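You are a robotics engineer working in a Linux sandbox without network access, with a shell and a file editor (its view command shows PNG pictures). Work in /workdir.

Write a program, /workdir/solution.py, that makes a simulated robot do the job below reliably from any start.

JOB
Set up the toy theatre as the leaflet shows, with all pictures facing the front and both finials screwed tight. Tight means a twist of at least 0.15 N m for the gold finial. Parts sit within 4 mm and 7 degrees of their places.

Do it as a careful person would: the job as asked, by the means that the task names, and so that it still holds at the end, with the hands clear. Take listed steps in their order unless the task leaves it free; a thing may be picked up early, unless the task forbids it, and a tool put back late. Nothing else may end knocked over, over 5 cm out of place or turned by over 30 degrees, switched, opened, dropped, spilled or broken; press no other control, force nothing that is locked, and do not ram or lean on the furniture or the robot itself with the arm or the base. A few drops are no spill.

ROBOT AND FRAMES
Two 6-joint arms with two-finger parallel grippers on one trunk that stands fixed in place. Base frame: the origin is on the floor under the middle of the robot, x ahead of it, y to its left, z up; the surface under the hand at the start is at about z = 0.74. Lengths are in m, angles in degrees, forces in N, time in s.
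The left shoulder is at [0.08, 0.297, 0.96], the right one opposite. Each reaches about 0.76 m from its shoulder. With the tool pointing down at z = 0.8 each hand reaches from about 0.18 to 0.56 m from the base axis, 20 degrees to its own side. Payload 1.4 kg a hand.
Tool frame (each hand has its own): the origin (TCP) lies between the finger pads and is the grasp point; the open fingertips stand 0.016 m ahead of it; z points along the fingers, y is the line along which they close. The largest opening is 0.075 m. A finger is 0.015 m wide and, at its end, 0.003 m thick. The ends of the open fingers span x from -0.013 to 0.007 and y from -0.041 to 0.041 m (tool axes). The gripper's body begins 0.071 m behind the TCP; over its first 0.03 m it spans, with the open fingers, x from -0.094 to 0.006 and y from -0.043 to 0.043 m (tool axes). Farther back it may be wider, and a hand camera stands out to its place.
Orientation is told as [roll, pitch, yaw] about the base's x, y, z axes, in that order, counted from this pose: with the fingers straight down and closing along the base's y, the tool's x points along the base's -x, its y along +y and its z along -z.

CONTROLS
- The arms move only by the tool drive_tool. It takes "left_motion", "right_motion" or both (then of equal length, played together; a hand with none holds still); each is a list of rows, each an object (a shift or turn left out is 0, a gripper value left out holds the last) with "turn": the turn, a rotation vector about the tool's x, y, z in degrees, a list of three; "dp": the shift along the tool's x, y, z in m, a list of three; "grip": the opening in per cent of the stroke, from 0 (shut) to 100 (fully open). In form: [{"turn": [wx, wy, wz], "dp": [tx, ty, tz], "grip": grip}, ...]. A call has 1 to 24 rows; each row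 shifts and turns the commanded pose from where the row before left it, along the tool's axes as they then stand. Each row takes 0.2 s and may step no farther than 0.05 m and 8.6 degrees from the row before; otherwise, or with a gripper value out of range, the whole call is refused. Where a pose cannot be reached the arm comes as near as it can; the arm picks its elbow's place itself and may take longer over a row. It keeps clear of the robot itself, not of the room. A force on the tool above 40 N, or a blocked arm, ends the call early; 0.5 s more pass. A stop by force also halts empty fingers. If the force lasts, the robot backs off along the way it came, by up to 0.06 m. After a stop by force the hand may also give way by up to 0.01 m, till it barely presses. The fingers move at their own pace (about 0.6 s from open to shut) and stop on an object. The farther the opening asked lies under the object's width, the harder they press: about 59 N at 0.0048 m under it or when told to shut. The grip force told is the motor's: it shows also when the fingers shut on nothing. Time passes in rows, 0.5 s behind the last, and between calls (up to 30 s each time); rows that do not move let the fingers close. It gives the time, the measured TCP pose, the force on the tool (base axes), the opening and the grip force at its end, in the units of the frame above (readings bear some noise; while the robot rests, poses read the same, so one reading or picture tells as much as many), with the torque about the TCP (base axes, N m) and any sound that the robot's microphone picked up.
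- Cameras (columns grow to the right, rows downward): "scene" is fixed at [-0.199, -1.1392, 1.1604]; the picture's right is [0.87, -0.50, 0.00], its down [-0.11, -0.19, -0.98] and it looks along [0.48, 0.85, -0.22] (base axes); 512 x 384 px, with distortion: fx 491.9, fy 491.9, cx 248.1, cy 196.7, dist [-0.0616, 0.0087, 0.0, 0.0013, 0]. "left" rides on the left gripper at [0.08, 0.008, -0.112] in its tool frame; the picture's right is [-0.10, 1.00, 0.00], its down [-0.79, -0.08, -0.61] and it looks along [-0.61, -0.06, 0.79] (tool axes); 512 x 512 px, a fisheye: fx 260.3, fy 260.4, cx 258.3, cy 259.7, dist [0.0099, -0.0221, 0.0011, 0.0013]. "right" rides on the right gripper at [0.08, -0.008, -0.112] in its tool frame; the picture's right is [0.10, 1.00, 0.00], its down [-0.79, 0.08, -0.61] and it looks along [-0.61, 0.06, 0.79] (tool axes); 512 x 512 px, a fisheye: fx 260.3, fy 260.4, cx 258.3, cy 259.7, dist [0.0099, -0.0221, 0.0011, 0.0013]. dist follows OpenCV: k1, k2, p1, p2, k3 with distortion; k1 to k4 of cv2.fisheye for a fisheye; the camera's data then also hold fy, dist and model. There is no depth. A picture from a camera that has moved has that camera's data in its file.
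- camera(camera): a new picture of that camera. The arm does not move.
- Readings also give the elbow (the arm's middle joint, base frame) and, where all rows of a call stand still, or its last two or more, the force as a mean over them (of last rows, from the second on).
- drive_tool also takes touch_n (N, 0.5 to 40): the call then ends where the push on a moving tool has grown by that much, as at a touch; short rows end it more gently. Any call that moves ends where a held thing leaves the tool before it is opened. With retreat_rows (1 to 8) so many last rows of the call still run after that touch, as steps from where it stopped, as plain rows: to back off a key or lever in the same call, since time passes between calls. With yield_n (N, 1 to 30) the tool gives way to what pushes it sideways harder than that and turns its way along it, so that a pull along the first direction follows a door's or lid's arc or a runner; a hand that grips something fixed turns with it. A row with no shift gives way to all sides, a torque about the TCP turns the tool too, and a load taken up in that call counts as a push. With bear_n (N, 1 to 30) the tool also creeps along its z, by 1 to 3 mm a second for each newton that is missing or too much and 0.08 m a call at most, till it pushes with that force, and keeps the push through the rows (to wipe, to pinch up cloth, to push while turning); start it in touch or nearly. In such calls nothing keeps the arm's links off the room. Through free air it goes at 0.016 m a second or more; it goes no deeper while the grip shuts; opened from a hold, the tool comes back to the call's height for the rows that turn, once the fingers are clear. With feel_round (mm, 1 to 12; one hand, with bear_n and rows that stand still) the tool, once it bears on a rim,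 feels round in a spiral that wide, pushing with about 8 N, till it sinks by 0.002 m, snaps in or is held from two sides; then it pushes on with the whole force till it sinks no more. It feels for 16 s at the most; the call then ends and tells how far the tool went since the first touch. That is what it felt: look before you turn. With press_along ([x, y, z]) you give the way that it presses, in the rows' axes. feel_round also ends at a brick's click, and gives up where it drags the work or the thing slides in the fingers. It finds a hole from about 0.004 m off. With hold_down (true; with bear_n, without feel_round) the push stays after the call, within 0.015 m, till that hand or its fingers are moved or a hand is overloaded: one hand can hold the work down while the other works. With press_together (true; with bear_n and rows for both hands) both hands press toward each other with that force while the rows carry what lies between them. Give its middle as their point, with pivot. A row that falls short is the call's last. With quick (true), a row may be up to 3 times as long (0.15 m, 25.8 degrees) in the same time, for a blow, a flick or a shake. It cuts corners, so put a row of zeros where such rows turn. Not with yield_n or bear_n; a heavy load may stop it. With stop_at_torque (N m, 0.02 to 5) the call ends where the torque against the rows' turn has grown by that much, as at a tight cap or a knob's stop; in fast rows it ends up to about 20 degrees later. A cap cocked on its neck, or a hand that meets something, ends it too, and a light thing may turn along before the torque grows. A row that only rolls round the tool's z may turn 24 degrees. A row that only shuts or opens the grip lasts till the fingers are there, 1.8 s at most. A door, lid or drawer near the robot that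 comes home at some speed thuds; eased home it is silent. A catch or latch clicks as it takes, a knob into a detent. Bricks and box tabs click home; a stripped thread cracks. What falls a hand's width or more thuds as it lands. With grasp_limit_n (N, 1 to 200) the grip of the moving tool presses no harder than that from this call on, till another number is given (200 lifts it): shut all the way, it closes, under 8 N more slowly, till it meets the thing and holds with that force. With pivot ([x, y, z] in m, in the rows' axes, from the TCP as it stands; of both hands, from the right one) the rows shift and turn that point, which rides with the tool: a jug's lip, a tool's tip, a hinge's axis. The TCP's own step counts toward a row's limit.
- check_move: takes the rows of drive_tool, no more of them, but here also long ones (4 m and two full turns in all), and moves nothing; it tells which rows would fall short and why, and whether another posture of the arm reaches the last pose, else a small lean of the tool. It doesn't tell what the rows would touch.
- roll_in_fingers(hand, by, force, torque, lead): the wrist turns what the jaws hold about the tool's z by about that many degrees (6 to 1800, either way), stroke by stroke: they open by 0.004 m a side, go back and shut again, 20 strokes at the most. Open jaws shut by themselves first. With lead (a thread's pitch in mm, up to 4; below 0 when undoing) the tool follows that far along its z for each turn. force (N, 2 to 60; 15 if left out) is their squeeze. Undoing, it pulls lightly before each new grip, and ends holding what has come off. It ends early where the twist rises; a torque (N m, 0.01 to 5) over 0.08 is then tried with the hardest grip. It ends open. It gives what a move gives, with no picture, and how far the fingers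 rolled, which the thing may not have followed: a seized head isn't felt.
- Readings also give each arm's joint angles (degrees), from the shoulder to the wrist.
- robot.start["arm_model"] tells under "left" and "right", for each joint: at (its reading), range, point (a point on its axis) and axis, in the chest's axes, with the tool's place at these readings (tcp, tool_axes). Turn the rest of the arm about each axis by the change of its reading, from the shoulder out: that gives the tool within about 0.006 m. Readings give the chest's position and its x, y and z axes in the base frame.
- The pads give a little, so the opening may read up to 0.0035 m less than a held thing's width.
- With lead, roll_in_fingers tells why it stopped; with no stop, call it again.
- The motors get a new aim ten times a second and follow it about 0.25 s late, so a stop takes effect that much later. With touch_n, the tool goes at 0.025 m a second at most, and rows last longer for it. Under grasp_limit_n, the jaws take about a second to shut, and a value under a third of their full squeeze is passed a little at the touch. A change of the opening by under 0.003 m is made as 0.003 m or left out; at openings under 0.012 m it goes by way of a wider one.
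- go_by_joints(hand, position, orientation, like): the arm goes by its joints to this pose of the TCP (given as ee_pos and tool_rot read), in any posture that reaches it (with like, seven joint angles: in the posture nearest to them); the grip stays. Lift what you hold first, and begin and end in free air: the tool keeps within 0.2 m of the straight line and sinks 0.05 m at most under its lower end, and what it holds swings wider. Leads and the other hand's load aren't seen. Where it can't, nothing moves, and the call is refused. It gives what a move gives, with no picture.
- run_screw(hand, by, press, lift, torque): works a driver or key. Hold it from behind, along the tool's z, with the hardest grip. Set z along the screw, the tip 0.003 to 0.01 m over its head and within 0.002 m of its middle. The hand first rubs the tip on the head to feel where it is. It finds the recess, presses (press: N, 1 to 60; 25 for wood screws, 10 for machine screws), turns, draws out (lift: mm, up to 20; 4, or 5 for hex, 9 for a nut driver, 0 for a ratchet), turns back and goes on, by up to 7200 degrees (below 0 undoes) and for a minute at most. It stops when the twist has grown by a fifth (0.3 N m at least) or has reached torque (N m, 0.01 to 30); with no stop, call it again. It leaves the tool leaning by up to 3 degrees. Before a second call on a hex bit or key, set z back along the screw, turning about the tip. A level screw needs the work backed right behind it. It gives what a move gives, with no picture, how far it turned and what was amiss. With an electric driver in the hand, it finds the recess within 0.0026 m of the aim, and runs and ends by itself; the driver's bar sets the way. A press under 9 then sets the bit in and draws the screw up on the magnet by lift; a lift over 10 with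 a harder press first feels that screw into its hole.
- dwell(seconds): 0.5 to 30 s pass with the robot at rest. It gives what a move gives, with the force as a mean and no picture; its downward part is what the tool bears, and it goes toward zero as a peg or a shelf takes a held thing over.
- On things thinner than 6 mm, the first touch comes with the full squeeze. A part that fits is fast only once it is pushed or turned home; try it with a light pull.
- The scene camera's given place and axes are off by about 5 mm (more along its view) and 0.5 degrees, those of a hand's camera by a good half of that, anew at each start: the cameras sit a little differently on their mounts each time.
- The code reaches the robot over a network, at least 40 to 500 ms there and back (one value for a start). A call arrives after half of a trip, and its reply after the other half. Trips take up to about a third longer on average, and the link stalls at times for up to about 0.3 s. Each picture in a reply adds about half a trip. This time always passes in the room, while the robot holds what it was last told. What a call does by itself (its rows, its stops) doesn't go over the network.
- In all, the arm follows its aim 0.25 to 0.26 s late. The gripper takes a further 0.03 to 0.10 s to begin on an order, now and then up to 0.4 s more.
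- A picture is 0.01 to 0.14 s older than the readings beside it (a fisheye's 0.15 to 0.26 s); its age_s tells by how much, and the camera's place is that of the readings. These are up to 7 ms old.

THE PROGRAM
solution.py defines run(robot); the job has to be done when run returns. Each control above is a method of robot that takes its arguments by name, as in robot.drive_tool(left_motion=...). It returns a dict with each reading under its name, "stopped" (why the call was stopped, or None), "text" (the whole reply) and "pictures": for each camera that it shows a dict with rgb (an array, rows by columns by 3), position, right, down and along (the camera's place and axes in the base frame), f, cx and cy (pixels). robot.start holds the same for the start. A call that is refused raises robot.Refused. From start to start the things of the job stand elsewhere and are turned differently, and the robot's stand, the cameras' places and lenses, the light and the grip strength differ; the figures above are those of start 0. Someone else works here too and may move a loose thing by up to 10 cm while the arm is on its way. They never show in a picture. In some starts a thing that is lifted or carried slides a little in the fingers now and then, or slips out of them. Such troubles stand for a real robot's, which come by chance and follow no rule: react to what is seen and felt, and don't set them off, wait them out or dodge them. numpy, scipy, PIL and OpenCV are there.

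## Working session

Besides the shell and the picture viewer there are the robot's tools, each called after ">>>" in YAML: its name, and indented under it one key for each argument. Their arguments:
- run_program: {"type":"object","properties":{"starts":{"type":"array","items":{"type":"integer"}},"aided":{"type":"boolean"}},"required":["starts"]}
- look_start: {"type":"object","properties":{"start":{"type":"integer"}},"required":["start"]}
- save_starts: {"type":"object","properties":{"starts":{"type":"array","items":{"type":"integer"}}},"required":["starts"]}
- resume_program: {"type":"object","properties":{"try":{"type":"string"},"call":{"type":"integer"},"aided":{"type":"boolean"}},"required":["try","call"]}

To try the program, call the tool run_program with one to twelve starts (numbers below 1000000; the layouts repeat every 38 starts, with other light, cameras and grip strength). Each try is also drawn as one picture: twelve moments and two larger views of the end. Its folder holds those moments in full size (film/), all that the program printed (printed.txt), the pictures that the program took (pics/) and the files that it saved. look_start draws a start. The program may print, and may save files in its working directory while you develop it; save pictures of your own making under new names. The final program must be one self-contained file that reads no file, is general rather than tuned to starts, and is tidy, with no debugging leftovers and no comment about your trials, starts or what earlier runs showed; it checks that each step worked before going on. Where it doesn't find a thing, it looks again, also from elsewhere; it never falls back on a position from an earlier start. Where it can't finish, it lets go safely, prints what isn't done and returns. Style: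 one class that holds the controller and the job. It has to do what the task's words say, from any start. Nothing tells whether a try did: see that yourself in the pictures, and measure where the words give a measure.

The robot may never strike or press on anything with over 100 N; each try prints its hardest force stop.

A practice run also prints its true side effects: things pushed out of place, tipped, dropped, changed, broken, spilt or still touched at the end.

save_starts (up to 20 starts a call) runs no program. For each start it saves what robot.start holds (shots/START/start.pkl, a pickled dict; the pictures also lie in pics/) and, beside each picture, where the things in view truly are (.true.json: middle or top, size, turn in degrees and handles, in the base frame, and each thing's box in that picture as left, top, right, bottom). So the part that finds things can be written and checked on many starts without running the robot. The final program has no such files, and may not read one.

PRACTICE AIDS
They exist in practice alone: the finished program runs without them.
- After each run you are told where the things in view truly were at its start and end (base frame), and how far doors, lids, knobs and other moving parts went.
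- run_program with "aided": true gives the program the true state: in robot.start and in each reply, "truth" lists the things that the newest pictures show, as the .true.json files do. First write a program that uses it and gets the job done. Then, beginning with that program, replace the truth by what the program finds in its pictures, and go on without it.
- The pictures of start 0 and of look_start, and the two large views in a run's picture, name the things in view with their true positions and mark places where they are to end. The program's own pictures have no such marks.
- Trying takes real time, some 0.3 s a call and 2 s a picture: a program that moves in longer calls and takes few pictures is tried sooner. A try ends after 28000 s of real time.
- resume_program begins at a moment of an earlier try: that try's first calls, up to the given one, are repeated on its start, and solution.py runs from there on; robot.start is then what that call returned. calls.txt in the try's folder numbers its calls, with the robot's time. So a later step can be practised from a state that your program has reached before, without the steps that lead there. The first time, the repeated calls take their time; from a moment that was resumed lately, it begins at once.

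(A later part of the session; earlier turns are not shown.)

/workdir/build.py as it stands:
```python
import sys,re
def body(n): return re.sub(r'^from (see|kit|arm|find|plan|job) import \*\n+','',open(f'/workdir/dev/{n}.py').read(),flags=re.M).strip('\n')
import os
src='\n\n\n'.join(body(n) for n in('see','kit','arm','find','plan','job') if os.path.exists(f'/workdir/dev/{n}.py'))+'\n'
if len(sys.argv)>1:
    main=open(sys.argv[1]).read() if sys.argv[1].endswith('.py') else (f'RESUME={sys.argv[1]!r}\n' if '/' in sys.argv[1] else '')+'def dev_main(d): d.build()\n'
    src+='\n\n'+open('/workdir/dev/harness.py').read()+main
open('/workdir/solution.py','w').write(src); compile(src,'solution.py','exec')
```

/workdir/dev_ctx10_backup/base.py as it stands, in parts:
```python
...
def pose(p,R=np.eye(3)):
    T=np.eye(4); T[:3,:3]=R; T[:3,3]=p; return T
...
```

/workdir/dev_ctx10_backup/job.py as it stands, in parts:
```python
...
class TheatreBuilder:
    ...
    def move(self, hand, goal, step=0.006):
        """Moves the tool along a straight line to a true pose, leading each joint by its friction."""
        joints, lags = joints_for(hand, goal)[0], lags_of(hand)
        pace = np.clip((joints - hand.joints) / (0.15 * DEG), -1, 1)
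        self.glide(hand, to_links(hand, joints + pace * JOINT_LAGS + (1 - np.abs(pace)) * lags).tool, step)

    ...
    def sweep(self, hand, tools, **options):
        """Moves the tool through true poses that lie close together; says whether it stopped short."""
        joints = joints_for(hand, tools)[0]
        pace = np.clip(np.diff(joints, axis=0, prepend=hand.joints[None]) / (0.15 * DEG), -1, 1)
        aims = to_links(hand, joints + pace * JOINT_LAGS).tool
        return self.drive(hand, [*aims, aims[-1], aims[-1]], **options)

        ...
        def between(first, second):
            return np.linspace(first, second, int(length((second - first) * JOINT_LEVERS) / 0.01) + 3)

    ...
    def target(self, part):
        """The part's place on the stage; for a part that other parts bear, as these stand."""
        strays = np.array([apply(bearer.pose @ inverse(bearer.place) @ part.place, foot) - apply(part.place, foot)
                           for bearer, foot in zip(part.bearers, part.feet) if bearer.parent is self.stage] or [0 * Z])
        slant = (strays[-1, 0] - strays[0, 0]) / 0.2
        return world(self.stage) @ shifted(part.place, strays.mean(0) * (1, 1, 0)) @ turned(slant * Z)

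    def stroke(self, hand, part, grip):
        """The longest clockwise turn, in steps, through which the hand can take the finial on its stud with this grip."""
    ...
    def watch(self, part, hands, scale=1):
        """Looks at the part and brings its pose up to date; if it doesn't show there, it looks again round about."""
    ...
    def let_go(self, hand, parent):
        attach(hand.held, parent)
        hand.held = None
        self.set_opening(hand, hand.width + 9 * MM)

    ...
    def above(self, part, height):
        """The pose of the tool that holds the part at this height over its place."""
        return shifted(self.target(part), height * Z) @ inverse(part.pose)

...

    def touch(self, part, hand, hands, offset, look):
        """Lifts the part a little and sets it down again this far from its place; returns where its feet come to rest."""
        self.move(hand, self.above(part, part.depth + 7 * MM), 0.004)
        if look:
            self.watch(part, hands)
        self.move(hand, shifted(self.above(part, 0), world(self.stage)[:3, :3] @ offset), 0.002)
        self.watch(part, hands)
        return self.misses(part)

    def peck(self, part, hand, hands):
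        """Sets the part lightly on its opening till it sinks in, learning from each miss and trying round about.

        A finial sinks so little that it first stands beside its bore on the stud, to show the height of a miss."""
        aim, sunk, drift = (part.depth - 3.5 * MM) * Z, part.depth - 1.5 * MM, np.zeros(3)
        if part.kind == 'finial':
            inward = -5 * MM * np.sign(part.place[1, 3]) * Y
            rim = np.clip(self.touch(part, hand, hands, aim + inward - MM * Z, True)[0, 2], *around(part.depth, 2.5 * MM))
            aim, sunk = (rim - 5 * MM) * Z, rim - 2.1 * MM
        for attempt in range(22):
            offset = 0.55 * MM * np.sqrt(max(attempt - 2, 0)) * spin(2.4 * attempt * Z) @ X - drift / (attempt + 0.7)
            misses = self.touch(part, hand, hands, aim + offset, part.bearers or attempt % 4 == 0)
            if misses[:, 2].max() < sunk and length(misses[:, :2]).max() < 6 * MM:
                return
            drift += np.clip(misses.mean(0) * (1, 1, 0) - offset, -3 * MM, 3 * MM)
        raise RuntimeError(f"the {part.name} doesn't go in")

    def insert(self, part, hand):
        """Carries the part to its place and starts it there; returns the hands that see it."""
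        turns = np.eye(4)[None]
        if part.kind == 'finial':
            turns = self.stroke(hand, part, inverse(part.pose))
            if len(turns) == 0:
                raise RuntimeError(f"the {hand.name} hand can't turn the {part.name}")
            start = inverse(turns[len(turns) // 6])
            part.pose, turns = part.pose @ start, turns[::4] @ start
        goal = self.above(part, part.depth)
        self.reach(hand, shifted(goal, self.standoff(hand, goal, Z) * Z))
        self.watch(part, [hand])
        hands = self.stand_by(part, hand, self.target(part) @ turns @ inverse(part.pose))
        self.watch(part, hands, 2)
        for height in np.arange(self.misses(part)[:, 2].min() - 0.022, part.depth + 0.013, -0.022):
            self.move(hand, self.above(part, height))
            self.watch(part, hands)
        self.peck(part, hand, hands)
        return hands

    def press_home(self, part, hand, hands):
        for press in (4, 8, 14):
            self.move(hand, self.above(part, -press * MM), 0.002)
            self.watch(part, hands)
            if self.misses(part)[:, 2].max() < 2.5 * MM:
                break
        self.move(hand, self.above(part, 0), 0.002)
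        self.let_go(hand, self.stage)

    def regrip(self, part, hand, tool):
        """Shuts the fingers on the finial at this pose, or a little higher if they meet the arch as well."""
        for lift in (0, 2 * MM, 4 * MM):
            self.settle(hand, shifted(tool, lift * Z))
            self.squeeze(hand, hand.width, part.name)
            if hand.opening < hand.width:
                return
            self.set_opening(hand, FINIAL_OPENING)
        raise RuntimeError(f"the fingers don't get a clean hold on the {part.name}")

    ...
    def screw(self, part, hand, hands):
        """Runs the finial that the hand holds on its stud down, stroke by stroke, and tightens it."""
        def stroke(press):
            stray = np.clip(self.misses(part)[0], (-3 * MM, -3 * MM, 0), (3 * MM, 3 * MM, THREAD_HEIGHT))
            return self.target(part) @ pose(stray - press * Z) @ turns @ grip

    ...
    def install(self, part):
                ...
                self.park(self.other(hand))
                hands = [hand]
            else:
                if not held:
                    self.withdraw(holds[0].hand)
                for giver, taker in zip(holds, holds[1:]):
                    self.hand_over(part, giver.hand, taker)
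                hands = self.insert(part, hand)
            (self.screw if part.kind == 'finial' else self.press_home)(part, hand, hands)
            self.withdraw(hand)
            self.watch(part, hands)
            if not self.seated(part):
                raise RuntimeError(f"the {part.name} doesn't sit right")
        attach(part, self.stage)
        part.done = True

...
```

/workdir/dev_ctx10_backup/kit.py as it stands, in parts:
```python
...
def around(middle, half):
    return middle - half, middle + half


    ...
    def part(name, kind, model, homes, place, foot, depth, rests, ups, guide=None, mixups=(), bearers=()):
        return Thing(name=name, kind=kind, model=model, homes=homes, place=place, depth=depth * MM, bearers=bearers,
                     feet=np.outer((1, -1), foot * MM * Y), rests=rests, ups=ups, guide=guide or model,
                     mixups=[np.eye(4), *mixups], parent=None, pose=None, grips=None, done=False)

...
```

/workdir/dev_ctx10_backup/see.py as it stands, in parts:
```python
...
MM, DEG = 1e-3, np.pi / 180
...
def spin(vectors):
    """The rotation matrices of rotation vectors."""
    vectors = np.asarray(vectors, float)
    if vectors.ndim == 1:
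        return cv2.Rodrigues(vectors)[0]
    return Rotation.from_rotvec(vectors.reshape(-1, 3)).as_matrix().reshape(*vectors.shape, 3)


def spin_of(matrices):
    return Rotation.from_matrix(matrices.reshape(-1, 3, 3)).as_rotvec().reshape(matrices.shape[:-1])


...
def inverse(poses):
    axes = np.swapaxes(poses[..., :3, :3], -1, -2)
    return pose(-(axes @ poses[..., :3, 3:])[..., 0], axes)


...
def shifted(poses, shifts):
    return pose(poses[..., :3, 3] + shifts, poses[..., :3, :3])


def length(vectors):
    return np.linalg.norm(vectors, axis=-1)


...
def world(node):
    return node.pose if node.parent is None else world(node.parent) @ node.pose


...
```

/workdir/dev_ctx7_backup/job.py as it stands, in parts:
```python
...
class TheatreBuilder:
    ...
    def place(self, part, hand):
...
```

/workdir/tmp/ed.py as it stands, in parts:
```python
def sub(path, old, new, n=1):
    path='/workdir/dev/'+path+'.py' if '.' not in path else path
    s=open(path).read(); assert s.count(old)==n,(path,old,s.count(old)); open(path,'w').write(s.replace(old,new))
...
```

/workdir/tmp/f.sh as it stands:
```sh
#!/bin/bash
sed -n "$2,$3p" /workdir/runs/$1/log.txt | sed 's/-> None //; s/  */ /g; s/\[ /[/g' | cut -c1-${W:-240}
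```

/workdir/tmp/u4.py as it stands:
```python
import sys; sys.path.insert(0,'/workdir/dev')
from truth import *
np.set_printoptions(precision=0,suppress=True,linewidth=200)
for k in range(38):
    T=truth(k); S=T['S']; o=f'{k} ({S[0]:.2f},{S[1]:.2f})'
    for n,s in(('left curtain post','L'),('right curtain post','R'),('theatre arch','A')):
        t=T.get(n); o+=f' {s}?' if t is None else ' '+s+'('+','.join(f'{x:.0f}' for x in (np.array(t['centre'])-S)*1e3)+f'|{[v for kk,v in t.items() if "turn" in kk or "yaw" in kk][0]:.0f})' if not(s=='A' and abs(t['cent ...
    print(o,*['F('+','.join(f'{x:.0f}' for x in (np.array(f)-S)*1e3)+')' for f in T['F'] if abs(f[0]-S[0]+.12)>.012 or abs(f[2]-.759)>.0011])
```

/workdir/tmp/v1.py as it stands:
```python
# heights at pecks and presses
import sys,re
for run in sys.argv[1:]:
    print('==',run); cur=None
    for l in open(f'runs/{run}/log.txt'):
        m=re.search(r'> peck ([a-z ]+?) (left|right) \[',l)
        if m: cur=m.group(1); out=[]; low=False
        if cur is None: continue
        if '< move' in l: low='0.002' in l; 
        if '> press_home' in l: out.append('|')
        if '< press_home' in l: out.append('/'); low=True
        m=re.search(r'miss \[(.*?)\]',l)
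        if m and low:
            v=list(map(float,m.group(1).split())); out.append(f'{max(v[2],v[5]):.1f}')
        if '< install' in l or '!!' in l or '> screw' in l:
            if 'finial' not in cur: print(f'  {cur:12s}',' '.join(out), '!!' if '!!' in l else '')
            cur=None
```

```bash
cd /workdir && W=210 tmp/f.sh 034_start88 400 690 | grep -v "^ *#[0-9]* [<>] \(aim\|scan\|stand_by\|take\|insert\)" | grep -v align | cut -c1-170
```

```text
 #231 < travel left [531.1 78.1 911.1] -> True 1.4s F[3.6 0.1 -0.1] w0.0 err[-0.2 0.4 1.3 -0.4 -0.3 -0.3]
 #233 < set_opening right 0 0.6s F[-2.4 0. -0.4] w0.0
 #234 < travel right [469.9 -292.8 939.9] -> True 2.4s F[-5.6 0. -2.2] w0.0 err[-1.8 3. -0.1 0.2 0.5 0.2]
 #236 < travel right [604.8 -353.6 917.7] -> True 2.2s F[7.4 -1.4 0.7] w0.0 err[-1.5 -1.4 0.6 -0.3 0.1 -0. ]
 #238 < travel left [431.8 -9.9 924.9] -> True 2.0s F[3.9 -3.3 0.7] w0.0 err[0.9 -0.3 -2.6 -0.2 0.1 -0.3]
 #239 locate 4 views 56s tower [22.7 -48.3 56.5] left post [75.5 -243. 65.2] right post [-20.1 -360. 3.2] arch [-24.8 -170.5 10.4] right finial [-119.4 -314.8 -3.9] left 
#239 < search 70.6s 
#239 > install tower
 #239 plan tower 2.2 r4 1s
 #240 < set_opening right 0.018 12.3s F[-1.5 0.9 -1. ] w18.0
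 #241 < travel right [545.1 -91.7 929.5] -> True 1.7s F[5. -1.3 1.2] w18.0 err[2.4 -2.9 3.9 -0. -0.7 -0.3]
 seen 0.87 col 0.55 sh 0.96 miss [0.1 -0.1 5.2 -0.1 0.1 1.4] tilt [5.8 0.5 -0.3]
 #243 < move right [545.5 -79. 914. ] 0.9s F[1.1 0.1 0.9] w18.0 err[-0.6 0.6 -1.3 0.2 0.3 -0.1]
 seen 0.86 col 0.63 sh 0.97 miss [-0. 0. 5.1 -0.2 0.2 1.3] tilt [5.8 0.5 -0.2]
 #245 < move right [545.5 -63.2 894.7] 1.0s F[3. -0.1 0.5] w18.0 err[-1.4 -0.2 -1.7 0.1 0.2 -0. ]
 seen 0.86 col 0.60 sh 0.97 miss [-0.1 0.2 5.1 -0.1 0.4 1.3] tilt [5.8 0.6 -0.1]
 #247 < move right [545.2 -41. 867.6] 1.0s F[1. 0.3 0.9] w18.0 err[-1.1 0.3 -0.8 0.2 0.2 -0.1]
 seen 0.92 col 0.53 sh 0.93 miss [-0.2 0.2 5.2 -0.1 0.4 1.4] tilt [5.8 0.6 0.2]
 #249 < set_opening right 0 1.8s F[-0.2 -0.9 0.6] w3.0
 #250 < move right [544.7 -40.7 896.5] 3.5s F[-0.9 -0.6 -0.2] w3.0 err[0. -0.5 0.1 -0.1 0.2 0.1]
 #251 < travel right [544.3 -29.9 904.7] -> True 2.1s F[-1.1 -0.1 -0.3] w3.0 err[0.2 1.1 3.1 -0.2 -0.4 -0.3]
 seen 0.88 col 0.68 sh 0.97 miss [0.4 1.4 42.4 0.3 1.4 42.7] tilt [-0.4 -0.4 -0.2]
 #253 < travel left [549.1 52.9 926.1] -> True 3.3s F[1.1 -1.7 0.4] w0.0 err[-1.2 -1.3 4.2 0.1 -0.1 0.2]
 seen 0.84 col 0.48 sh 0.91 miss [0.7 1.6 42.1 0.3 1.6 42.2] tilt [-0.2 -0.4 -0.7]
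 #255 > peck tower right [right,left]
 #256 < move right [544.2 -30.2 881.9] 0.004 2.6s F[0.4 -0.2 1.1] w3.0 err[0.2 -0.6 -0.1 0. -0.1 -0.1]
 seen 0.86 col 0.43 sh 0.88 miss [0.2 -0.2 16.5 0.2 -0.2 16.6] tilt [-0.1 -0.2 -0.1]
 #259 < move right [544.3 -30.3 871.6] 0.002 3.0s F[0.7 0.2 0.5] w3.0 err[-0.5 -0.4 -1.2 -0.1 -0.2 -0.1]
 seen 0.83 col 0.40 sh 0.91 miss [0. -0.4 5.6 -0.1 -0.4 5.5] tilt [0.1 -0.3 -0.1]
 #261 < peck 9.7s 
 #261 > press_home tower right [right,left]
 #262 < move right [544.3 -29.9 861.2] 0.002 3.9s F[-1.4 -0.1 0. ] w3.0 err[-0.3 -0.3 3.7 0.3 -0.1 -0.1]
 seen 0.77 col 0.41 sh 0.88 miss [-0. 0.1 0. 0. 0.1 -0.2] tilt [0.4 -0. 0.1]
 #265 < move right [544.3 -30.1 865.2] 0.002 3.0s F[-0.2 -1.1 0.9] w3.0 err[-0.6 0.9 -0.2 0.3 0. 0.2]
 #266 < set_opening right 0.013 1.5s F[-3. -0.4 -1.2] w13.2
 #266 < press_home 10.1s 
 #267 < move right [544. -70.4 920.8] 3.1s F[-0.5 0.4 -1. ] w13.2 err[-0.5 0.8 -0.4 -0.3 0.3 -0.2]
 seen 0.91 col 0.30 sh 0.91 miss [-0.5 0.7 0.2 -0.5 0.7 -0.1] tilt [0.4 3.8 0.1]
#269 < install 60.0s 
== checkpoint 269 mountain t=456.6
#269 > install mountain
 #269 plan mountain 2.9 l4 2s
 #270 < set_opening left 0.018 1.5s F[-1.9 -0.5 0.4] w18.0
 #271 < travel left [549.3 312.9 868.3] -> True 2.1s F[-5.2 -1.1 0.1] w18.0 err[0.8 1.6 3.2 -0.2 -0.8 -0. ]
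 seen 0.87 col 0.59 sh 0.73
 #273 < move left [549.3 306.7 849.2] 1.0s F[0.4 0.4 0.1] w18.0 err[0.1 0.6 -1.4 -0.1 0.1 0.1]
 seen 0.86 col 0.62 sh 0.84
 #275 < move left [549.3 298.9 825.8] 0.8s F[-2. -0.5 -0.6] w18.0 err[0. 0.6 0.3 -0.1 0. 0.2]
 seen 0.84 col 0.58 sh 0.81
 #277 < move left [549.5 294.3 811.5] 1.0s F[-0.2 0.1 0. ] w18.0 err[-1. 1.4 -0.6 -0.1 -0.2 0.2]
 seen 0.81 col 0.55 sh 0.85
 #279 < set_opening left 0 1.9s F[-1.9 0.4 1. ] w3.6
 #280 < move left [548.5 295.4 870.9] 4.6s F[1.7 1. -0.2] w3.6 err[0.4 0.4 1.1 -0. 0.2 -0. ]
 #280 < travel left [567.1 46.1 858.4] -> False 22.1s F[1.7 1. -0.2] w3.6 err[-18.2 249.7 13.5 -0.1 -0.1 0. ]
 #280 > park right
 #281 < travel right [270. -360. 970.] -> True 29.9s F[-2.3 -0.3 -1.3] w13.2 err[0.8 1.1 -1.8 0.2 -0.4 0.4]
 #281 < park -> True 29.9s 
 #281 < travel left [567.1 46.1 858.4] -> False 24.8s F[0.3 0.5 -0.6] w3.6 err[-17.9 249.4 13.9 -0. -0.2 -0. ]
 #281 < travel left [567.1 46.1 858.4] -> False 24.8s F[0.3 0.5 -0.6] w3.6 err[-17.9 249.4 13.9 -0. -0.2 -0. ]
#281 !! insert: the left hand finds no free way
== checkpoint 281 RECOVER t=501.6
#282 < move right [270.6 -359. 998.2] 36.8s F[-2.8 0.7 -1.8] w13.2 err[-1.4 -0.3 1.2 0. 0.1 -0.3]
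#283 < move left [549.3 295.6 903.3] 2.6s F[-4.5 -1.1 -1.7] w3.6 err[0.8 -0.3 -2.8 0. 0.1 -0. ]
#283 > install mountain
 #283 plan mountain 5.5 l4 r4 1s
 #283 > hand_over mountain left thing
 #284 < travel left [423.7 45.6 924.1] -> True 35.2s F[1.7 -1.2 -2.2] w3.6 err[1.8 2. -2.1 0.5 0.8 0.6]
 #285 < set_opening right 0.024 1.1s F[-0.5 0.3 -0.9] w24.0
 #286 < travel right [340.3 -49.7 941.8] -> True 7.9s F[0. 0.1 0.8] w24.0 err[1.3 1.3 1.6 -0.2 -0.3 0.4]
 seen 0.83 col 0.42 sh 0.70
 #289 < move right [359.7 -45.1 936.1] 2.6s F[-0.7 0.3 0.3] w24.0 err[0.6 -0.1 -0.7 -0.1 -0.1 -0. ]
 seen 0.81 col 0.42 sh 0.76
 #292 < move right [387.4 -39.2 927.9] 2.6s F[-0.9 0.1 -0.8] w24.0 err[-0.3 -0.5 -2. 0.1 0.3 0.2]
 seen 0.83 col 0.39 sh 0.77
 #295 < set_opening right 0 2.1s F[-0.6 0. 0.8] w3.0
 #296 < set_opening left 0.024 1.3s F[-0.5 0.7 0.1] w24.6
 #297 < move left [396. 85.9 935.4] 3.4s F[0.9 -0.3 -1.2] w24.6 err[-0.6 -0.2 0.4 -0.1 -0. -0.3]
 #297 < hand_over 61.6s 
 #298 < travel right [566.8 -50.6 864.5] -> True 11.6s F[1.4 1.4 -0.4] w3.0 err[0.2 -2.2 0.9 -0.3 0. -0.6]
 seen 0.84 col 0.53 sh 0.79 miss [5.7 -5.8 34.2 4. -5.8 35.1] tilt [-0.5 0.3 -0.9]
 #300 < set_opening left 0 1.6s F[1.2 -0.9 0.1] w0.0
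 #301 < travel left [526.6 55. 915.8] -> True 6.6s F[-1. 0.3 0.9] w0.0 err[-0.6 1.4 1.2 -0.2 0.3 0.1]
 seen 0.92 col 0.46 sh 0.83 miss [5.4 -5. 35.8 3.7 -5. 36.3] tilt [-0.3 0.7 -0.9]
 #303 > peck mountain right [right,left]
 #304 < move right [567.4 -51.2 840.5] 0.004 2.6s F[-1.2 -0.7 -0.2] w3.0 err[-2.2 1.1 3. -0.1 -0.2 0.4]
 seen 0.88 col 0.35 sh 0.79 miss [-4.3 -0.6 21.2 -3.8 -0.6 21.1] tilt [0.1 0. 0.3]
 #307 < move right [567.8 -50.8 829.9] 0.002 4.0s F[6.3 0.4 0.4] w3.0 err[-0.3 0.2 1.6 -0. -0.2 0.1]
 seen 0.81 col 0.31 sh 0.83 miss [-0.4 0.3 7.8 -0. 0.3 7.7] tilt [0.1 -0.1 0.2]
 #309 < peck 10.3s 
 #309 > press_home mountain right [right,left]
 #310 < move right [567.7 -51.1 819.7] 0.002 5.5s F[1.2 -1.4 2.2] w3.0 err[0.2 -0.8 7.5 1.3 0. 0.2]
 seen 0.80 col 0.33 sh 0.84 miss [-0.1 0. 7.5 0.1 0. 4.9] tilt [1.3 0. 0.1]
 #313 < move right [567.9 -50.9 815.4] 0.002 3.5s F[-3.2 -2.4 4. ] w3.0 err[0.1 -1.1 12.4 1.3 0.1 0.2]
 seen 0.80 col 0.33 sh 0.84 miss [-0. 0. 7.4 0.1 0.1 4.9] tilt [1.3 0.1 0.1]
 #316 < move right [568. -51. 809.4] 0.002 4.4s F[-5.5 -4.4 3.9] w3.0 err[0.5 -2.3 15.9 2. 0.1 0.1]
 seen 0.79 col 0.32 sh 0.83 miss [0. 0. 7.3 0.2 0.1 3.4] tilt [2. 0.1 0.1]
 #319 < move right [568. -51. 823.2] 0.002 7.2s F[-3.3 -0.9 0.7] w3.0 err[-0. -0.7 1.8 0.5 0. 0.1]
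 #320 < set_opening right 0.013 1.6s F[-1. -0.3 0.6] w13.2
 #320 < press_home 28.2s 
 #321 < move right [567.1 -61. 850.7] 3.2s F[3. 1.3 -0.2] w13.2 err[-0.1 0.6 0.9 -0.1 -0.2 -0. ]
 seen 0.83 col 0.29 sh 0.79 miss [0.2 -0.3 -0.3 -0. -0.3 0.1] tilt [-0.2 0. -0.1]
#323 < install 129.7s 
== checkpoint 323 night sky t=605.1
#323 > install night sky
 #323 plan night sky inf 0s
 #323 > make_way night sky inf
 #323 plan night sky inf 0s
 #323 plan night sky inf 0s
 #323 plan night sky inf 0s
 #323 plan night sky inf 0s
 #323 plan night sky inf 0s
 #323 plan night sky 3.1 l4 1s
 #323 plan night sky 1.2 l4 1s
 #323 plan night sky 0.7 l4 1s
 #323 plan night sky inf 0s
 #323 plan night sky 7.0 r4 l4 1s
 #323 plan night sky 4.9 r4 l4 1s
 #323 > pull_board left 0.11
 #323 > drag_board left 0.11
 #324 < set_opening left 0.0265 4.6s F[0.2 -0.7 0.6] w26.1
 #325 < travel left [447.5 395.1 799. ] -> True 2.9s F[0.5 0.1 0.3] w26.1 err[1.1 -1.5 2. -0.1 -0.5 -0.6]
 #327 < move left [447.5 395.1 794. ] 0.7s F[-0.7 -0.4 0.9] w26.1 err[1.1 0.5 0.3 0.1 -0.3 0.1]
 #329 < move left [447.5 395.1 769. ] 0.9s F[-0.1 -0.1 -0.3] w26.1 err[-1.2 0.9 0.1 0.1 0.1 0.1]
 #330 < set_opening left 0 1.2s F[-1.6 -1.1 1.5] w9.9
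 #331 glide [-20. -2.3 0. ] went [-2. 1.3 0.4] lead [-18.5 -3.9 -4.1] F [6.3 0.8 1.8]
 #333 glide [-19.9 -2.8 0. ] went [-1.8 0. -0.2] lead [-36.6 -6.7 -3.9] F [6.7 1.1 0.1]
 #335 glide [-19.8 -3.4 0. ] went [-11.6 -2.6 0.1] lead [-44.9 -7.4 -3.9] F [6.3 2.5 -0.8]
 #337 glide [-19.8 -3.9 0. ] went [-19.3 -4.3 0. ] lead [-45.3 -7. -3.9] F [8.2 0.5 -0.1]
 #339 glide [-19.7 -4.4 0. ] went [-20.3 -5. -0.2] lead [-44.7 -6.3 -3.7] F [4.6 -0.5 -0.1]
 #341 glide [-19.6 -5. 0. ] went [-18.7 -6.3 0.2] lead [-45.6 -5. -3.8] F [5.6 0.4 0.3]
 #343 glide [-19.5 -5.5 0. ] went [-16.4 -4.5 -0.2] lead [-48.7 -5.9 -3.6] F [6.1 0.4 0.7]
 #345 glide [-19.4 -6. 0. ] went [-18. -5.9 0.1] lead [-50.1 -6.1 -3.6] F [8.9 -1. -0.5]
 #347 < move left [342.1 370. 769. ] 0.003 8.4s F[-3.1 1. 1.1] w9.9 err[0.1 -1.1 -0.7 -0.2 -0. -0.4]
 #348 < set_opening left 0.0265 1.5s F[-1.7 0.5 -0.1] w26.7
 #349 < move left [341.4 369.3 798.5] 1.6s F[-0.5 -0.6 -0.2] w26.7 err[0.5 0.4 -0.1 0.1 0.3 0.2]
 #349 > face_stage 1.047
 #350 < set_opening left 0 0.6s F[0.8 0.5 -0.3] w0.0
 #351 < travel left [424.7 77.5 960.8] -> True 2.3s F[4.4 -1.6 1.6] w0.0 err[-0.3 2.1 -4.5 0.5 0.6 0.5]
 #352 < set_opening right 0 0.4s F[-1.6 -0.1 -0.6] w0.0
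 #353 < travel right [475.5 -74. 977.9] -> True 1.9s F[3.2 0.8 1.2] w0.0 err[0.9 0.2 -1.2 0.4 0.2 -0.4]
 #353 < face_stage -> [left,right] 6.9s 
 #355 < drag_board 85.8s 
 #355 > search [left post,right post,arch,right finial]
 #356 < travel right [435.2 -219.6 929.1] -> True 1.7s F[3.3 1.2 1.7] w0.0 err[-0.2 2.1 -1.2 0.3 0.2 0.4]
 #358 < travel right [548.3 -327.3 923.4] -> True 2.4s F[-1.9 1. -0.7] w0.0 err[-1.9 -2.6 -0.9 -0.6 0.3 -0.6]
 #360 < travel left [467. 39.2 918.7] -> True 1.7s F[-6.1 2.5 -1.7] w0.0 err[-1.1 -2. 0.7 -0.1 -0.2 -0.1]
 #361 locate 3 views 38s left post [58.2 -241.9 65.1] right post [-20.1 -370.9 3.2] arch [-51.4 -184.2 10.1] right finial [-136.7 -261.8 -3.8] left finial [-125.1 -340.9 
 #361 < search 48.7s 
 #361 < pull_board 134.5s 
 #361 < make_way -> True 140.9s 
 #361 plan night sky 1.4 l4 1s
 #362 < set_opening left 0.018 11.5s F[0.9 -1.3 0.5] w18.0
 #363 < travel left [518.3 284.9 919.2] -> True 1.2s F[2.6 0.3 0.5] w18.0 err[1.2 -3.1 1.7 0.4 -0.3 -0.2]
 seen 0.78 col 0.33 sh 0.79
 #365 < move left [531.6 278.4 901. ] 1.2s F[-2.3 -0.4 -0.7] w18.0 err[-1. -0.8 -1.4 -0.2 0.4 0.1]
 seen 0.76 col 0.48 sh 0.93
 #367 < move left [531.4 269.1 883.2] 0.9s F[2.1 0.1 -1.4] w18.0 err[0.3 -0.5 -1. -0.1 0.2 0.3]
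 seen 0.80 col 0.38 sh 0.90
 #369 < set_opening left 0 1.7s F[-2.8 -0.7 -0.2] w3.0
 #370 < move left [531. 269.3 912.4] 3.9s F[-1.3 -0.8 -1.2] w3.0 err[-0.1 -0.8 1.4 0. -0.1 -0.1]
 #371 < travel left [540. 18.3 930.6] -> True 3.1s F[-6.2 3.1 -1.7] w3.0 err[2. 0.6 0.1 0.4 -0.3 0. ]
 seen 0.80 col 0.63 sh 0.82 miss [4.5 5.5 41.6 4.9 5.5 40.1] tilt [0.6 -0.6 0.2]
 #373 < travel right [455.7 -3.5 915.6] -> True 3.9s F[2.4 0.8 0.3] w0.0 err[-0.5 -3.2 -1.3 -0.5 0.1 -0.1]
 seen 0.94 col 0.39 sh 0.60 miss [3.9 5.3 40.4 4.5 5.3 38.9] tilt [0.6 -0.5 0.2]
 #375 > peck night sky left [left,right]
 #376 < move left [540.1 18.6 907.5] 0.004 2.4s F[6.9 -2.1 -0.7] w3.0 err[-1.5 -0. -2.3 0.3 0.4 0.1]
 seen 0.82 col 0.40 sh 0.65 miss [-2.7 2.3 14.4 -2.4 2.3 13.2] tilt [0.5 0.5 0.1]
 #379 < move left [540.2 18.7 897.1] 0.002 3.1s F[2.1 0.5 -0.3] w3.0 err[0.4 0.8 1.2 0.2 0.1 0.1]
 seen 0.81 col 0.38 sh 0.64 miss [-0.4 0.7 8.1 -0.3 0.7 7.8] tilt [0.1 0.2 0. ]
 #381 < peck 9.9s 
 #381 > press_home night sky left [left,right]
 #382 < move left [540.2 18.6 886.3] 0.002 6.3s F[0.4 0.6 1.5] w3.0 err[-0.6 -0.4 3.3 -0.1 -0. 0. ]
 seen 0.76 col 0.37 sh 0.63 miss [-0.1 0.4 -0. 0.1 0.4 0. ] tilt [-0. -0. 0.1]
 #385 < move left [540.3 18.3 890.1] 0.002 4.2s F[-3. 0.4 0.2] w3.0 err[-0.2 0.4 0.1 -0. -0. 0.1]
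 #386 < set_opening left 0.013 1.2s F[-1.6 0.7 -0.3] w13.2
 #386 < press_home 14.0s 
 #387 < move left [536.6 36.3 925.9] 1.5s F[-1.3 0.5 -0.6] w13.2 err[-1.1 -0.6 -0.5 0.2 0.2 -0. ]
 seen 0.85 col 0.35 sh 0.71 miss [-0.1 0.4 -0.1 0.1 0.4 -0. ] tilt [-0. 0. 0.1]
#389 < install 203.5s 
#389 plan left post 2.3 r6 1s
#389 plan right post 3.4 r16 l16 1s
== checkpoint 389 left post t=742.1
#389 > install left post
```

```bash
cd /workdir && for s in 78 104 80 88; do echo == $s; grep -E "== checkpoint|> (shelve|hand_over|drag_board|put_away)|plan .* [0-9.]+ [lr]" runs/034_start$s/log.txt | awk '/checkpoint/{printf "\n%s %s %s %s:", $3,$4,$5,$6; next} /> /{printf " [%s]",$3; next} {last=$0; n=split($0,a," "); s=""; for(i=3;i<n;i++) s=s" "a[i]; printf "%s;", s}' | cut -c1-260; done; W=200 tmp/f.sh 034_start88 689 740 | cut -c1-220
```

```text
== 78

9 step t=24.9 : arch 0.7 r24;
9 flower bank t=24.9: flower bank 1.9 l4;
39 creature t=107.4 : creature 0.6 l4;
73 pine tree t=157.1: pine tree 2.0 l4;
108 oak tree t=207.9: oak tree 0.4 l4;
141 tower t=258.1 : tower 1.4 r4;
172 mountain t=308.1 : mountain 4.5 l4;
213 night sky t=374.2: night sky 3.6 l4; night sky 1.4 l4; night sky 0.8 l4; night sky 5.9 r4; night sky 4.2 r4; night sky 3.4 r4; [drag_board] night sky 1.5 l4; left post 3.2 r16 l16; right post 3.2 r16 l16;
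283 right post t=525.7: right post 3.2 r16 l16; [hand_over]
333 left post t=632.5: left post 5.2 r16 l16 r16; [hand_over] [hand_over]
396 arch t=745.7 : arch 0.5 r24;
429 right finial t=798.1: right finial 2.0 r24;
554 left finial t=1118.0: left finial 4.4 r24;
961 step t=1809.4 : [drag_board]
995 step t=1864.0 :
1001 end t=1882.0 :
== 104

9 step t=25.3 : arch 0.6 r24;
9 flower bank t=25.3: flower bank 1.4 l4;
44 creature t=105.3 : creature 0.1 l4;
76 pine tree t=149.7: pine tree 0.4 l4;
105 oak tree t=193.0: oak tree 0.2 l4;
137 tower t=239.0 : tower 0.5 r4;
175 mountain t=292.6 : mountain 1.3 l4;
206 night sky t=339.9: night sky 1.3 l4; left post 5.4 r16 l16 r16; right post 3.0 r16 l16;
235 right post t=385.0: right post 3.0 r16 l16; [hand_over]
282 left post t=462.2: left post 5.4 r16 l16 r16; [hand_over] [hand_over]
342 arch t=562.3 : arch 0.6 r24;
376 right finial t=611.3: right finial 1.9 r24;
529 RECOVER t=792.3 : right finial 1.2 r24;
674 RECOVER t=937.8 : [put_away]
683 RECOVER t=957.1 : [shelve]
694 RECOVER t=978.9 : [shelve]
706 end t=1050.8 :
== 80

8 step t=22.6 :
8 flower bank t=22.6: flower bank 1.9 r4;
41 creature t=98.8 : creature 1.0 r4;
70 pine tree t=142.1: pine tree 1.5 r4;
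100 oak tree t=184.2: oak tree 1.0 l4;
141 tower t=243.9 : tower 1.0 r4;
175 mountain t=292.3 : mountain 3.5 l4;
205 night sky t=340.6: night sky 7.6 r4 l4; night sky 7.6 r4 l4; night sky 7.6 r4 l4; night sky 7.6 r4 l4; night sky 7.6 r4 l4; night sky 7.9 r4 l4; night sky 2.0 l4; night sky 1.3 l4; night sky 1.1 l4; night sky 3.9 r4; night sky 3.1 r4; night sky 2.5 r4; [sh
296 right post t=523.2: right post 5.3 r10 l16; [hand_over]
339 left post t=596.8: left post 6.6 r6 l16 r16; [shelve] left post 2.8 r16 l16; left post 2.9 r16 l16; left post 2.8 r16 l16; left post 2.8 r16 l16; left post 6.6 r6 l16 r16; left post 6.7 r6 l16 r16; left post 6.6 r6 l16 r16; left post 6.6 r6 l16 r16; left p
407 arch t=747.8 : arch 0.3 r4;
439 right finial t=795.6: right finial 2.0 r24;
643 left finial t=1173.7: left finial 2.7 r24;
795 step t=1505.9 : [drag_board]
829 step t=1556.0 :
835 end t=1572.2 :
== 88

9 step t=23.1 : arch 0.8 r24;
9 flower bank t=23.1: flower bank 1.8 l4;
39 creature t=95.7 : creature 0.5 l4;
69 pine tree t=133.9: pine tree 1.8 l4;
105 oak tree t=178.0: oak tree 0.5 l4;
134 tower t=215.3 : tower 2.1 r4;
170 RECOVER t=261.7 : tower 2.4 r4;
228 RECOVER t=370.3 : tower 2.2 r4;
269 mountain t=456.6 : mountain 2.9 l4;
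281 RECOVER t=501.6 : mountain 5.5 l4 r4; [hand_over]
323 night sky t=605.1: night sky 3.1 l4; night sky 1.2 l4; night sky 0.7 l4; night sky 7.0 r4 l4; night sky 4.9 r4 l4; [drag_board] night sky 1.4 l4; left post 2.3 r6; right post 3.4 r16 l16;
389 left post t=742.1: left post 2.3 r6;
417 right post t=785.9: right post 3.4 r16 l16; [hand_over]
467 arch t=860.6 : arch 0.7 r24;
509 right finial t=916.4: right finial 2.7 r24;
660 RECOVER t=1072.3 : [put_away]
671 RECOVER t=1081.4 : [put_away]
683 RECOVER t=1096.1 : [put_away]
686 RECOVER t=1109.4 : right finial 2.6 r24; [drag_board]
772 end t=1265.3 :
== checkpoint 389 left post t=742.1
#389 > install left post
 #389 plan left post 2.3 r6 1s
 #389 > take left post thing
 #390 < set_opening right 0.02 1.7s F[0.1 0.9 -0.7] w20.1
 #391 < travel right [563.7 -209.6 942. ] -> True 2.4s F[-1.8 -1. -0.4] w20.1 err[-4.7 0.2 -0.2 -0.1 0.3 0.1]
 #392 align ok 0.2s [(581, 0.88)] {'stage': (128, 0.97), 'left post': (230, 0.91)} r[0.5 0.6 -0.7 -0.1 0.1 -0.2] st[0.2 -0.3 0. 0. 0. -0. ] pt[0.1 -0. 0.2 0. -0.1 -0.2]
 seen 0.91 col 0.49 sh 0.91
 #393 < move right [572.5 -208.1 913.6] 1.2s F[0.2 0.5 0.9] w20.1 err[0.1 0.6 -1.2 -0. -0. -0.1]
 #394 align ok 0.3s [(579, 0.88)] {'stage': (132, 0.92), 'left post': (256, 0.9)} r[-0.7 0.2 -0.4 -0.1 -0.2 0.1] pt[0.1 -0.1 0.1 0.1 -0.2 -0.1]
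 seen 0.96 col 0.44 sh 0.90
 #395 < set_opening right 0 1.1s F[-1.2 1. 1.1] w4.2
 #395 < take 8.4s 
 #396 < move right [572.9 -207.6 952.7] 3.6s F[-1.6 -0.1 -1.7] w4.2 err[-1.1 -0.8 -2.6 -0. 0.7 0. ]
 #396 > insert left post right
 #396 > park left
 #397 < travel left [270. 360. 970.] -> True 3.3s F[3.2 0.1 0.7] w13.2 err[2.8 -1.3 -0.8 -0.2 -0.3 -0.8]
 #397 < park -> True 3.3s 
 #398 < travel right [381.3 96.8 959.9] -> True 8.3s F[-2.6 -4.6 -2. ] w4.2 err[-0.5 -1.2 0.3 0.2 0.1 -0.2]
 #399 align ok 0.2s [(1624, 0.85)] {'stage': (317, 0.92), 'left post': (248, 0.91)} r[-0.1 -0.4 -0.9 -0.1 -0.3 0.2] pt[0.4 -0. 0. -0. -0.1 -0.3]
 seen 0.91 col 0.39 sh 0.91 miss [0.2 -0.5 43.2 0.1 -0.5 43.1] tilt [0.4 -0.4 -0.6]
 #399 > stand_by left post right array
 #400 < set_opening left 0 1.5s F[0.7 -0.3 0.5] w0.0
 #400 > aim left array 0.19 0.6109 [[0.3 0.1 1. ]] [[array,array]]
 #401 < travel left [405.7 182.8 896.5] -> True 3.3s F[0.4 1. 0.9] w0.0 err[0.6 2.3 0.6 0.3 -0.4 0. ]
 #401 < aim -> True 3.6s 
 #401 < stand_by -> [right,left] 5.0s 
 #403 align ok 0.4s [(1620, 0.48), (1169, 0.93)] {'stage': (633, 0.94), 'left post': (502, 0.89)} r[0.5 -0.8 -0.9 0. 0. 0.1] l[-1.6 1.4 0.4 -0.2 -0.4 -0.2] st[1. 1. 0. 0. 0. -0.1] pt[-0.6 0. -0.4 -0. 
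 seen 0.92 col 0.45 sh 0.89 miss [-2.9 -2.1 43.4 -2.9 -2.1 43.4] tilt [0.4 0. 0.1]
 #403 > peck left post right [right,left]
 #404 < move right [381.8 98. 937.3] 0.004 2.9s F[0.1 0.9 -0.3] w4.2 err[-0.9 -0.2 -2. -0.1 0.2 0.2]
 #406 align ok 0.4s [(1628, 0.89), (1166, 0.93)] {'stage': (636, 0.95), 'left post': (509, 0.88)} r[0.7 -0.8 1.1 0.2 0.2 -0.2] l[0.1 -0.4 -0.3 -0. 0.1 -0. ] st[-0.6 -0.4 0. 0. 0. 0.1] pt[1. 0. -0.5 -0
 seen 0.94 col 0.46 sh 0.88 miss [-0.5 -1.4 15.1 -0.4 -1.4 15.1] tilt [-0.4 0.2 0.5]
 #407 < move right [380.8 97.3 927.3] 0.002 3.5s F[1.1 1.3 0.4] w4.2 err[0.6 0.2 0.8 -0.1 -0. 0. ]
 #409 align ok 0.4s [(1621, 0.87), (1164, 0.92)] {'stage': (642, 0.93), 'left post': (493, 0.89)} r[0.5 0.1 -0. 0.1 -0. -0.1] l[0. -0.2 -0.1 -0. 0. 0. ] pt[-0. -0. -0.1 -0. 0. 0.1]
 seen 0.95 col 0.45 sh 0.89 miss [0.4 -0.3 9. 0.4 -0.3 9. ] tilt [-0.2 0. 0.1]
 #409 < peck 10.9s 
 #409 < insert -> [right,left] 30.6s 
 #409 > press_home left post right [right,left]
 #410 < move right [380.6 97.1 914.9] 0.002 6.4s F[0.2 0.1 1.2] w4.2 err[-0.5 0. 3.1 0.1 -0.2 -0.1]
 #412 align ok 0.5s [(1584, 0.88), (1144, 0.93)] {'stage': (621, 0.95), 'left post': (481, 0.9)} r[-0.3 -0.3 0. 0.1 -0. -0. ] l[0. -0.1 -0. -0. 0. 0. ] pt[0.1 -0. 0.1 -0. -0.1 -0. ]
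 seen 0.91 col 0.46 sh 0.90 miss [0.5 -0.2 -0.6 0.5 -0.2 -0.6] tilt [-0. -0.3 -0.1]
 #413 < move right [380.7 97. 918.8] 0.002 4.6s F[-1.1 -2.3 -0.7] w4.2 err[0.6 -0.3 -0.5 -0.2 -0.2 -0.1]
 #414 < set_opening right 0.015 1.6s F[0.9 1. 0.2] w15.0
 #414 < press_home 15.0s 
 #415 < move right [369.6 95.1 956.4] 1.4s F[0.2 -0.2 -1.2] w15.0 err[0.2 0.5 -0.5 0.2 0.2 -0.2]
 #417 align ok 0.3s [(1630, 0.86), (1173, 0.93)] {'stage': (598, 0.94), 'left post': (486, 0.9)} r[0.1 -0.9 0.2 0.1 0.1 0.1] l[0. -0.1 -0. 0. 0. -0. ] pt[-0.2 0.5 -0.1 0.1 -0.2 0. ]
 seen 0.95 col 0.48 sh 0.90 miss [0.6 -0.6 -0.6 0.6 -0.6 -0.6] tilt [-0.1 -0.3 -0. ]
#417 < install 61.7s 
== checkpoint 417 right post t=785.9
#417 > install right post
 #417 plan right post 3.4 r16 l16 2s
```

```bash
cd /workdir
cat > tmp/e4.py <<'EOF'
from ed import *
between('job', "    def touch(self, part", "    def insert(self, part, hand):", '''    def touch(self, part, hand, hands, offset, look):
        """Lifts the part a little and sets it straight down, aiming this far from its place; returns where its feet come to rest."""
        def aimed(height):
            return shifted(self.above(part, height), world(self.stage)[:3, :2] @ offset[:2])

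        self.move(hand, aimed(part.depth + 7 * MM), 0.004)
        if look:
            self.watch(part, hands)
        self.move(hand, aimed(offset[2]), 0.002)
        self.watch(part, hands)
        return self.misses(part)

    def press_home(self, part, hand, hands):
        """Presses the part down, rocking it if it sticks; says whether it went in."""
        angles = np.arange(24)[:, None] * 30 * DEG
        for press, rock in ((4, 0), (4, 2.5), (8, 4), (14, 0)):
            if rock:
                rocks = pose((rock * spin(angles * Z) @ X - press * Z) * MM, spin(0.4 * rock * DEG * np.sin(1.5 * angles) * Z))
                self.sweep(hand, self.target(part) @ rocks @ inverse(part.pose))
            self.move(hand, self.above(part, -press * MM), 0.002)
            self.watch(part, hands)
            height = self.misses(part)[:, 2].max()
            if height < 2.5 * MM or (rock == 4 and height > part.depth / 2):
                break
        return height < part.depth / 2

    def peck(self, part, hand, hands):
        """Sets the part lightly on its opening till it goes in, learning from each miss and trying round about.

        A finial sinks so little that it first stands beside its bore on the stud, to show the height of a miss."""
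        aim, sunk, drift = (part.depth - 3.5 * MM) * Z, part.depth - 1.5 * MM, np.zeros(3)
        if part.kind == 'finial':
            inward = -7 * MM * np.sign(part.place[1, 3]) * Y
            rim = np.clip(self.touch(part, hand, hands, aim + inward, True)[0, 2], *around(part.depth, 2.5 * MM))
            aim, sunk = (rim - 5 * MM) * Z, rim - 1.4 * MM
        for attempt in range(22):
            offset = 0.55 * MM * np.sqrt(max(attempt - 2, 0)) * spin(2.4 * attempt * Z) @ X - drift / (attempt + 0.7)
            misses = self.touch(part, hand, hands, aim + offset, part.bearers or attempt % 4 == 0)
            drift += np.clip(misses.mean(0) * (1, 1, 0) - offset, -3 * MM, 3 * MM)
            if misses[:, 2].max() < sunk and length(misses[:, :2]).max() < 6 * MM:
                if part.kind == 'finial' or self.press_home(part, hand, hands):
                    return
                sunk -= 0.4 * MM
        if part.kind == 'finial':
            turns = self.stroke(hand, part, inverse(part.pose))
            self.sweep(hand, self.target(part) @ pose(part.depth * Z) @ turns[len(turns) // 6::-1] @ inverse(part.pose))
        raise RuntimeError(f"the {part.name} doesn't go in")

''')
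between('job', "    def press_home(self, part, hand, hands):\n        for press in (4, 8, 14):", "    def regrip(self", "")
sub('job', '''            (self.screw if part.kind == 'finial' else self.press_home)(part, hand, hands)
''', '''            if part.kind == 'finial':
                self.screw(part, hand, hands)
            else:
                self.move(hand, self.above(part, 0), 0.002)
                self.let_go(hand, self.stage)
''')
sub('job', '"""Carries the part to its place and starts it there; returns the hands that see it."""', '"""Carries the part to its place and puts it in, or on its stud; returns the hands that see it."""')
EOF
cat tmp/ed.py; PYTHONPATH=tmp python tmp/e4.py && grep -n "def press_home\|def peck\|def touch\|def insert\|def regrip" dev/job.py && python build.py dev
```

```text
def sub(path, old, new, n=1):
    path='/workdir/dev/'+path+'.py' if '.' not in path else path
    s=open(path).read(); assert s.count(old)==n,(path,old,s.count(old)); open(path,'w').write(s.replace(old,new))
def between(path, a, b, new):
    path='/workdir/dev/'+path+'.py'; s=open(path).read(); i=s.index(a); j=s.index(b,i); open(path,'w').write(s[:i]+new+s[j:])
796:    def touch(self, part, hand, hands, offset, look):
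808:    def press_home(self, part, hand, hands):
822:    def peck(self, part, hand, hands):
844:    def insert(self, part, hand):
864:    def regrip(self, part, hand, tool):
```

```bash
cd /workdir && cat > tmp/e5.py <<'EOF'
from ed import *
sub('job', "for press, rock in ((4, 0), (4, 2.5), (8, 4), (14, 0)):", "for press, rock in ((4, 0), (4, 2.5), (10, 4)):")
sub('job', '''            height = self.misses(part)[:, 2].max()
            if height < 2.5 * MM or (rock == 4 and height > part.depth / 2):
                break
        return height < part.depth / 2
''', '''            if self.misses(part)[:, 2].max() < 2.5 * MM:
                break
        return self.misses(part)[:, 2].max() < part.depth / 2
''')
EOF
PYTHONPATH=tmp python tmp/e5.py && python build.py dev && cat > tmp/v2.py <<'EOF'
import sys; sys.path.insert(0,'/workdir/dev')
from off import *
angles = np.arange(24)[:, None] * 30 * DEG; rock=2.5; press=4
rocks = pose((rock * spin(angles * Z) @ X - press * Z) * MM, spin(0.4 * rock * DEG * np.sin(1.5 * angles) * Z))
print(rocks.shape); print(rocks[:4,:3,3]*1e3, spin_of(rocks[:4,:3,:3])/DEG)
EOF
python tmp/v2.py; python tmp/u4.py | cut -c1-200
```

```text
(24, 4, 4)
[[ 2.5  0.  -4. ]
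 [ 2.2  1.2 -4. ]
 [ 1.3  2.2 -4. ]
 [ 0.   2.5 -4. ]] [[0.  0.  0. ]
 [0.  0.  0.7]
 [0.  0.  1. ]
 [0.  0.  0.7]]
0 (0.52,0.02) L(124,-383,-12|99) R(-121,-357,-10|103)
1 (0.47,0.02) L(-161,-86,-10|-154) R(-177,-351,-10|38) F(-105,-247,-5)
2 (0.52,0.02) L(-128,-106,-10|-130) R(46,-356,-10|61)
3 (0.47,-0.03) L(-149,-44,-10|0) R(-123,-410,-12|-134)
4 (0.52,-0.08) L(127,-341,-8|174) R(95,-260,-10|-66) A(-184,7,-4|74) F(-147,-181,-5) F(-133,-297,-5)
5 (0.52,-0.08) L(133,-313,-12|-160) R(-33,-420,-3|-67) A(-176,-124,-4|-92)
6 (0.47,-0.13) L(110,-35,-10|-2) R(-99,-358,-10|100)
7 (0.37,0.02) L(75,-243,65|-91) R(50,-250,14|73) F(-103,-229,-5)
8 (0.47,-0.08) L(75,-243,65|-90) R(-79,-274,-10|-2)
9 (0.47,0.02) L(74,-243,65|-93) R(50,-291,-10|120)
10 (0.47,0.02) L(75,-243,65|-90) R(-135,-372,-8|-110) A(-169,-57,-3|72)
11 (0.42,-0.03) L(161,-208,-16|170) R(65,-359,-10|85) F(-102,-210,-5) F(-92,-270,-5)
12 (0.52,0.02) L(75,-243,65|-90) R(-20,-361,3|103)
13 (0.52,0.02) L(127,-305,-10|42) R(-171,-321,-10|-12)
14 (0.47,-0.03) L(75,-243,65|-90) R(-166,-283,-10|57) F(-105,-241,-5) F(-96,-285,-5)
15 (0.47,-0.03) L(-167,-123,-10|-61) R(-4,-372,6|-138) F(-106,-313,-5)
16 (0.52,0.07) L(-167,-69,-10|133) R(42,-359,-10|82) F(-84,-217,-5) F(-102,-292,-5)
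17 (0.47,-0.08) L(-159,-92,-10|137) R(185,-356,-13|-96)
18 (0.52,0.07) L(75,-243,65|-90) R(111,-334,-10|152)
19 (0.52,-0.08) L(96,-421,-5|69) R(52,-279,-7|-14) F(-139,-221,-5) F(-153,-310,-5)
20 (0.52,-0.08) L(126,-339,-10|171) R(-131,-379,-10|39)
21 (0.52,0.02) L(132,-394,-16|111) R(-91,-364,-10|164)
22 (0.52,-0.08) L(75,-243,65|-90) R(-165,-319,-10|36)
23 (0.37,-0.03) L(75,-243,65|-90) R(130,-299,-10|-119)
24 (0.42,-0.13) L(75,-243,65|-90) R(-161,-355,-10|-5) F(-133,-245,-5)
25 (0.47,-0.03) L(-168,-161,-9|-23) R(-163,-381,-10|-36)
26 (0.42,-0.08) L(142,-305,-13|178) R(85,-356,-9|-10)
27 (0.47,-0.03) L(139,-372,-10|113) R(-47,-345,-10|105) F(-107,-286,-5)
28 (0.42,0.02) L(140,-320,-11|-140) R(-110,-368,-10|137)
29 (0.42,-0.08) L(141,34,-13|-13) R(64,-306,-6|-76) F(-102,-213,-5)
30 (0.47,-0.13) L(75,-243,65|-90) R(125,-351,-10|149) A(-140,-30,-3|-113) F(-105,-212,-5)
31 (0.47,-0.03) L(129,-353,-10|125) R(-160,-318,-10|7)
32 (0.37,-0.03) L(-159,-105,-10|-1) R(74,-348,-10|-90)
33 (0.42,0.02) L(146,-307,-11|-114) R(89,-258,6|-100)
34 (0.47,0.02) L(-160,-56,-10|-136) R(-133,-370,-10|-142) A(-173,-192,-4|-84)
35 (0.47,-0.08) L(75,-243,65|-90) R(-94,-448,-16|-103)
36 (0.57,0.02) L(75,-243,65|-90) R(-198,-373,-13|170) A(-156,7,-3|-82)
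37 (0.47,-0.03) L(-37,-51,21|117) R(116,-259,-5|131)
```

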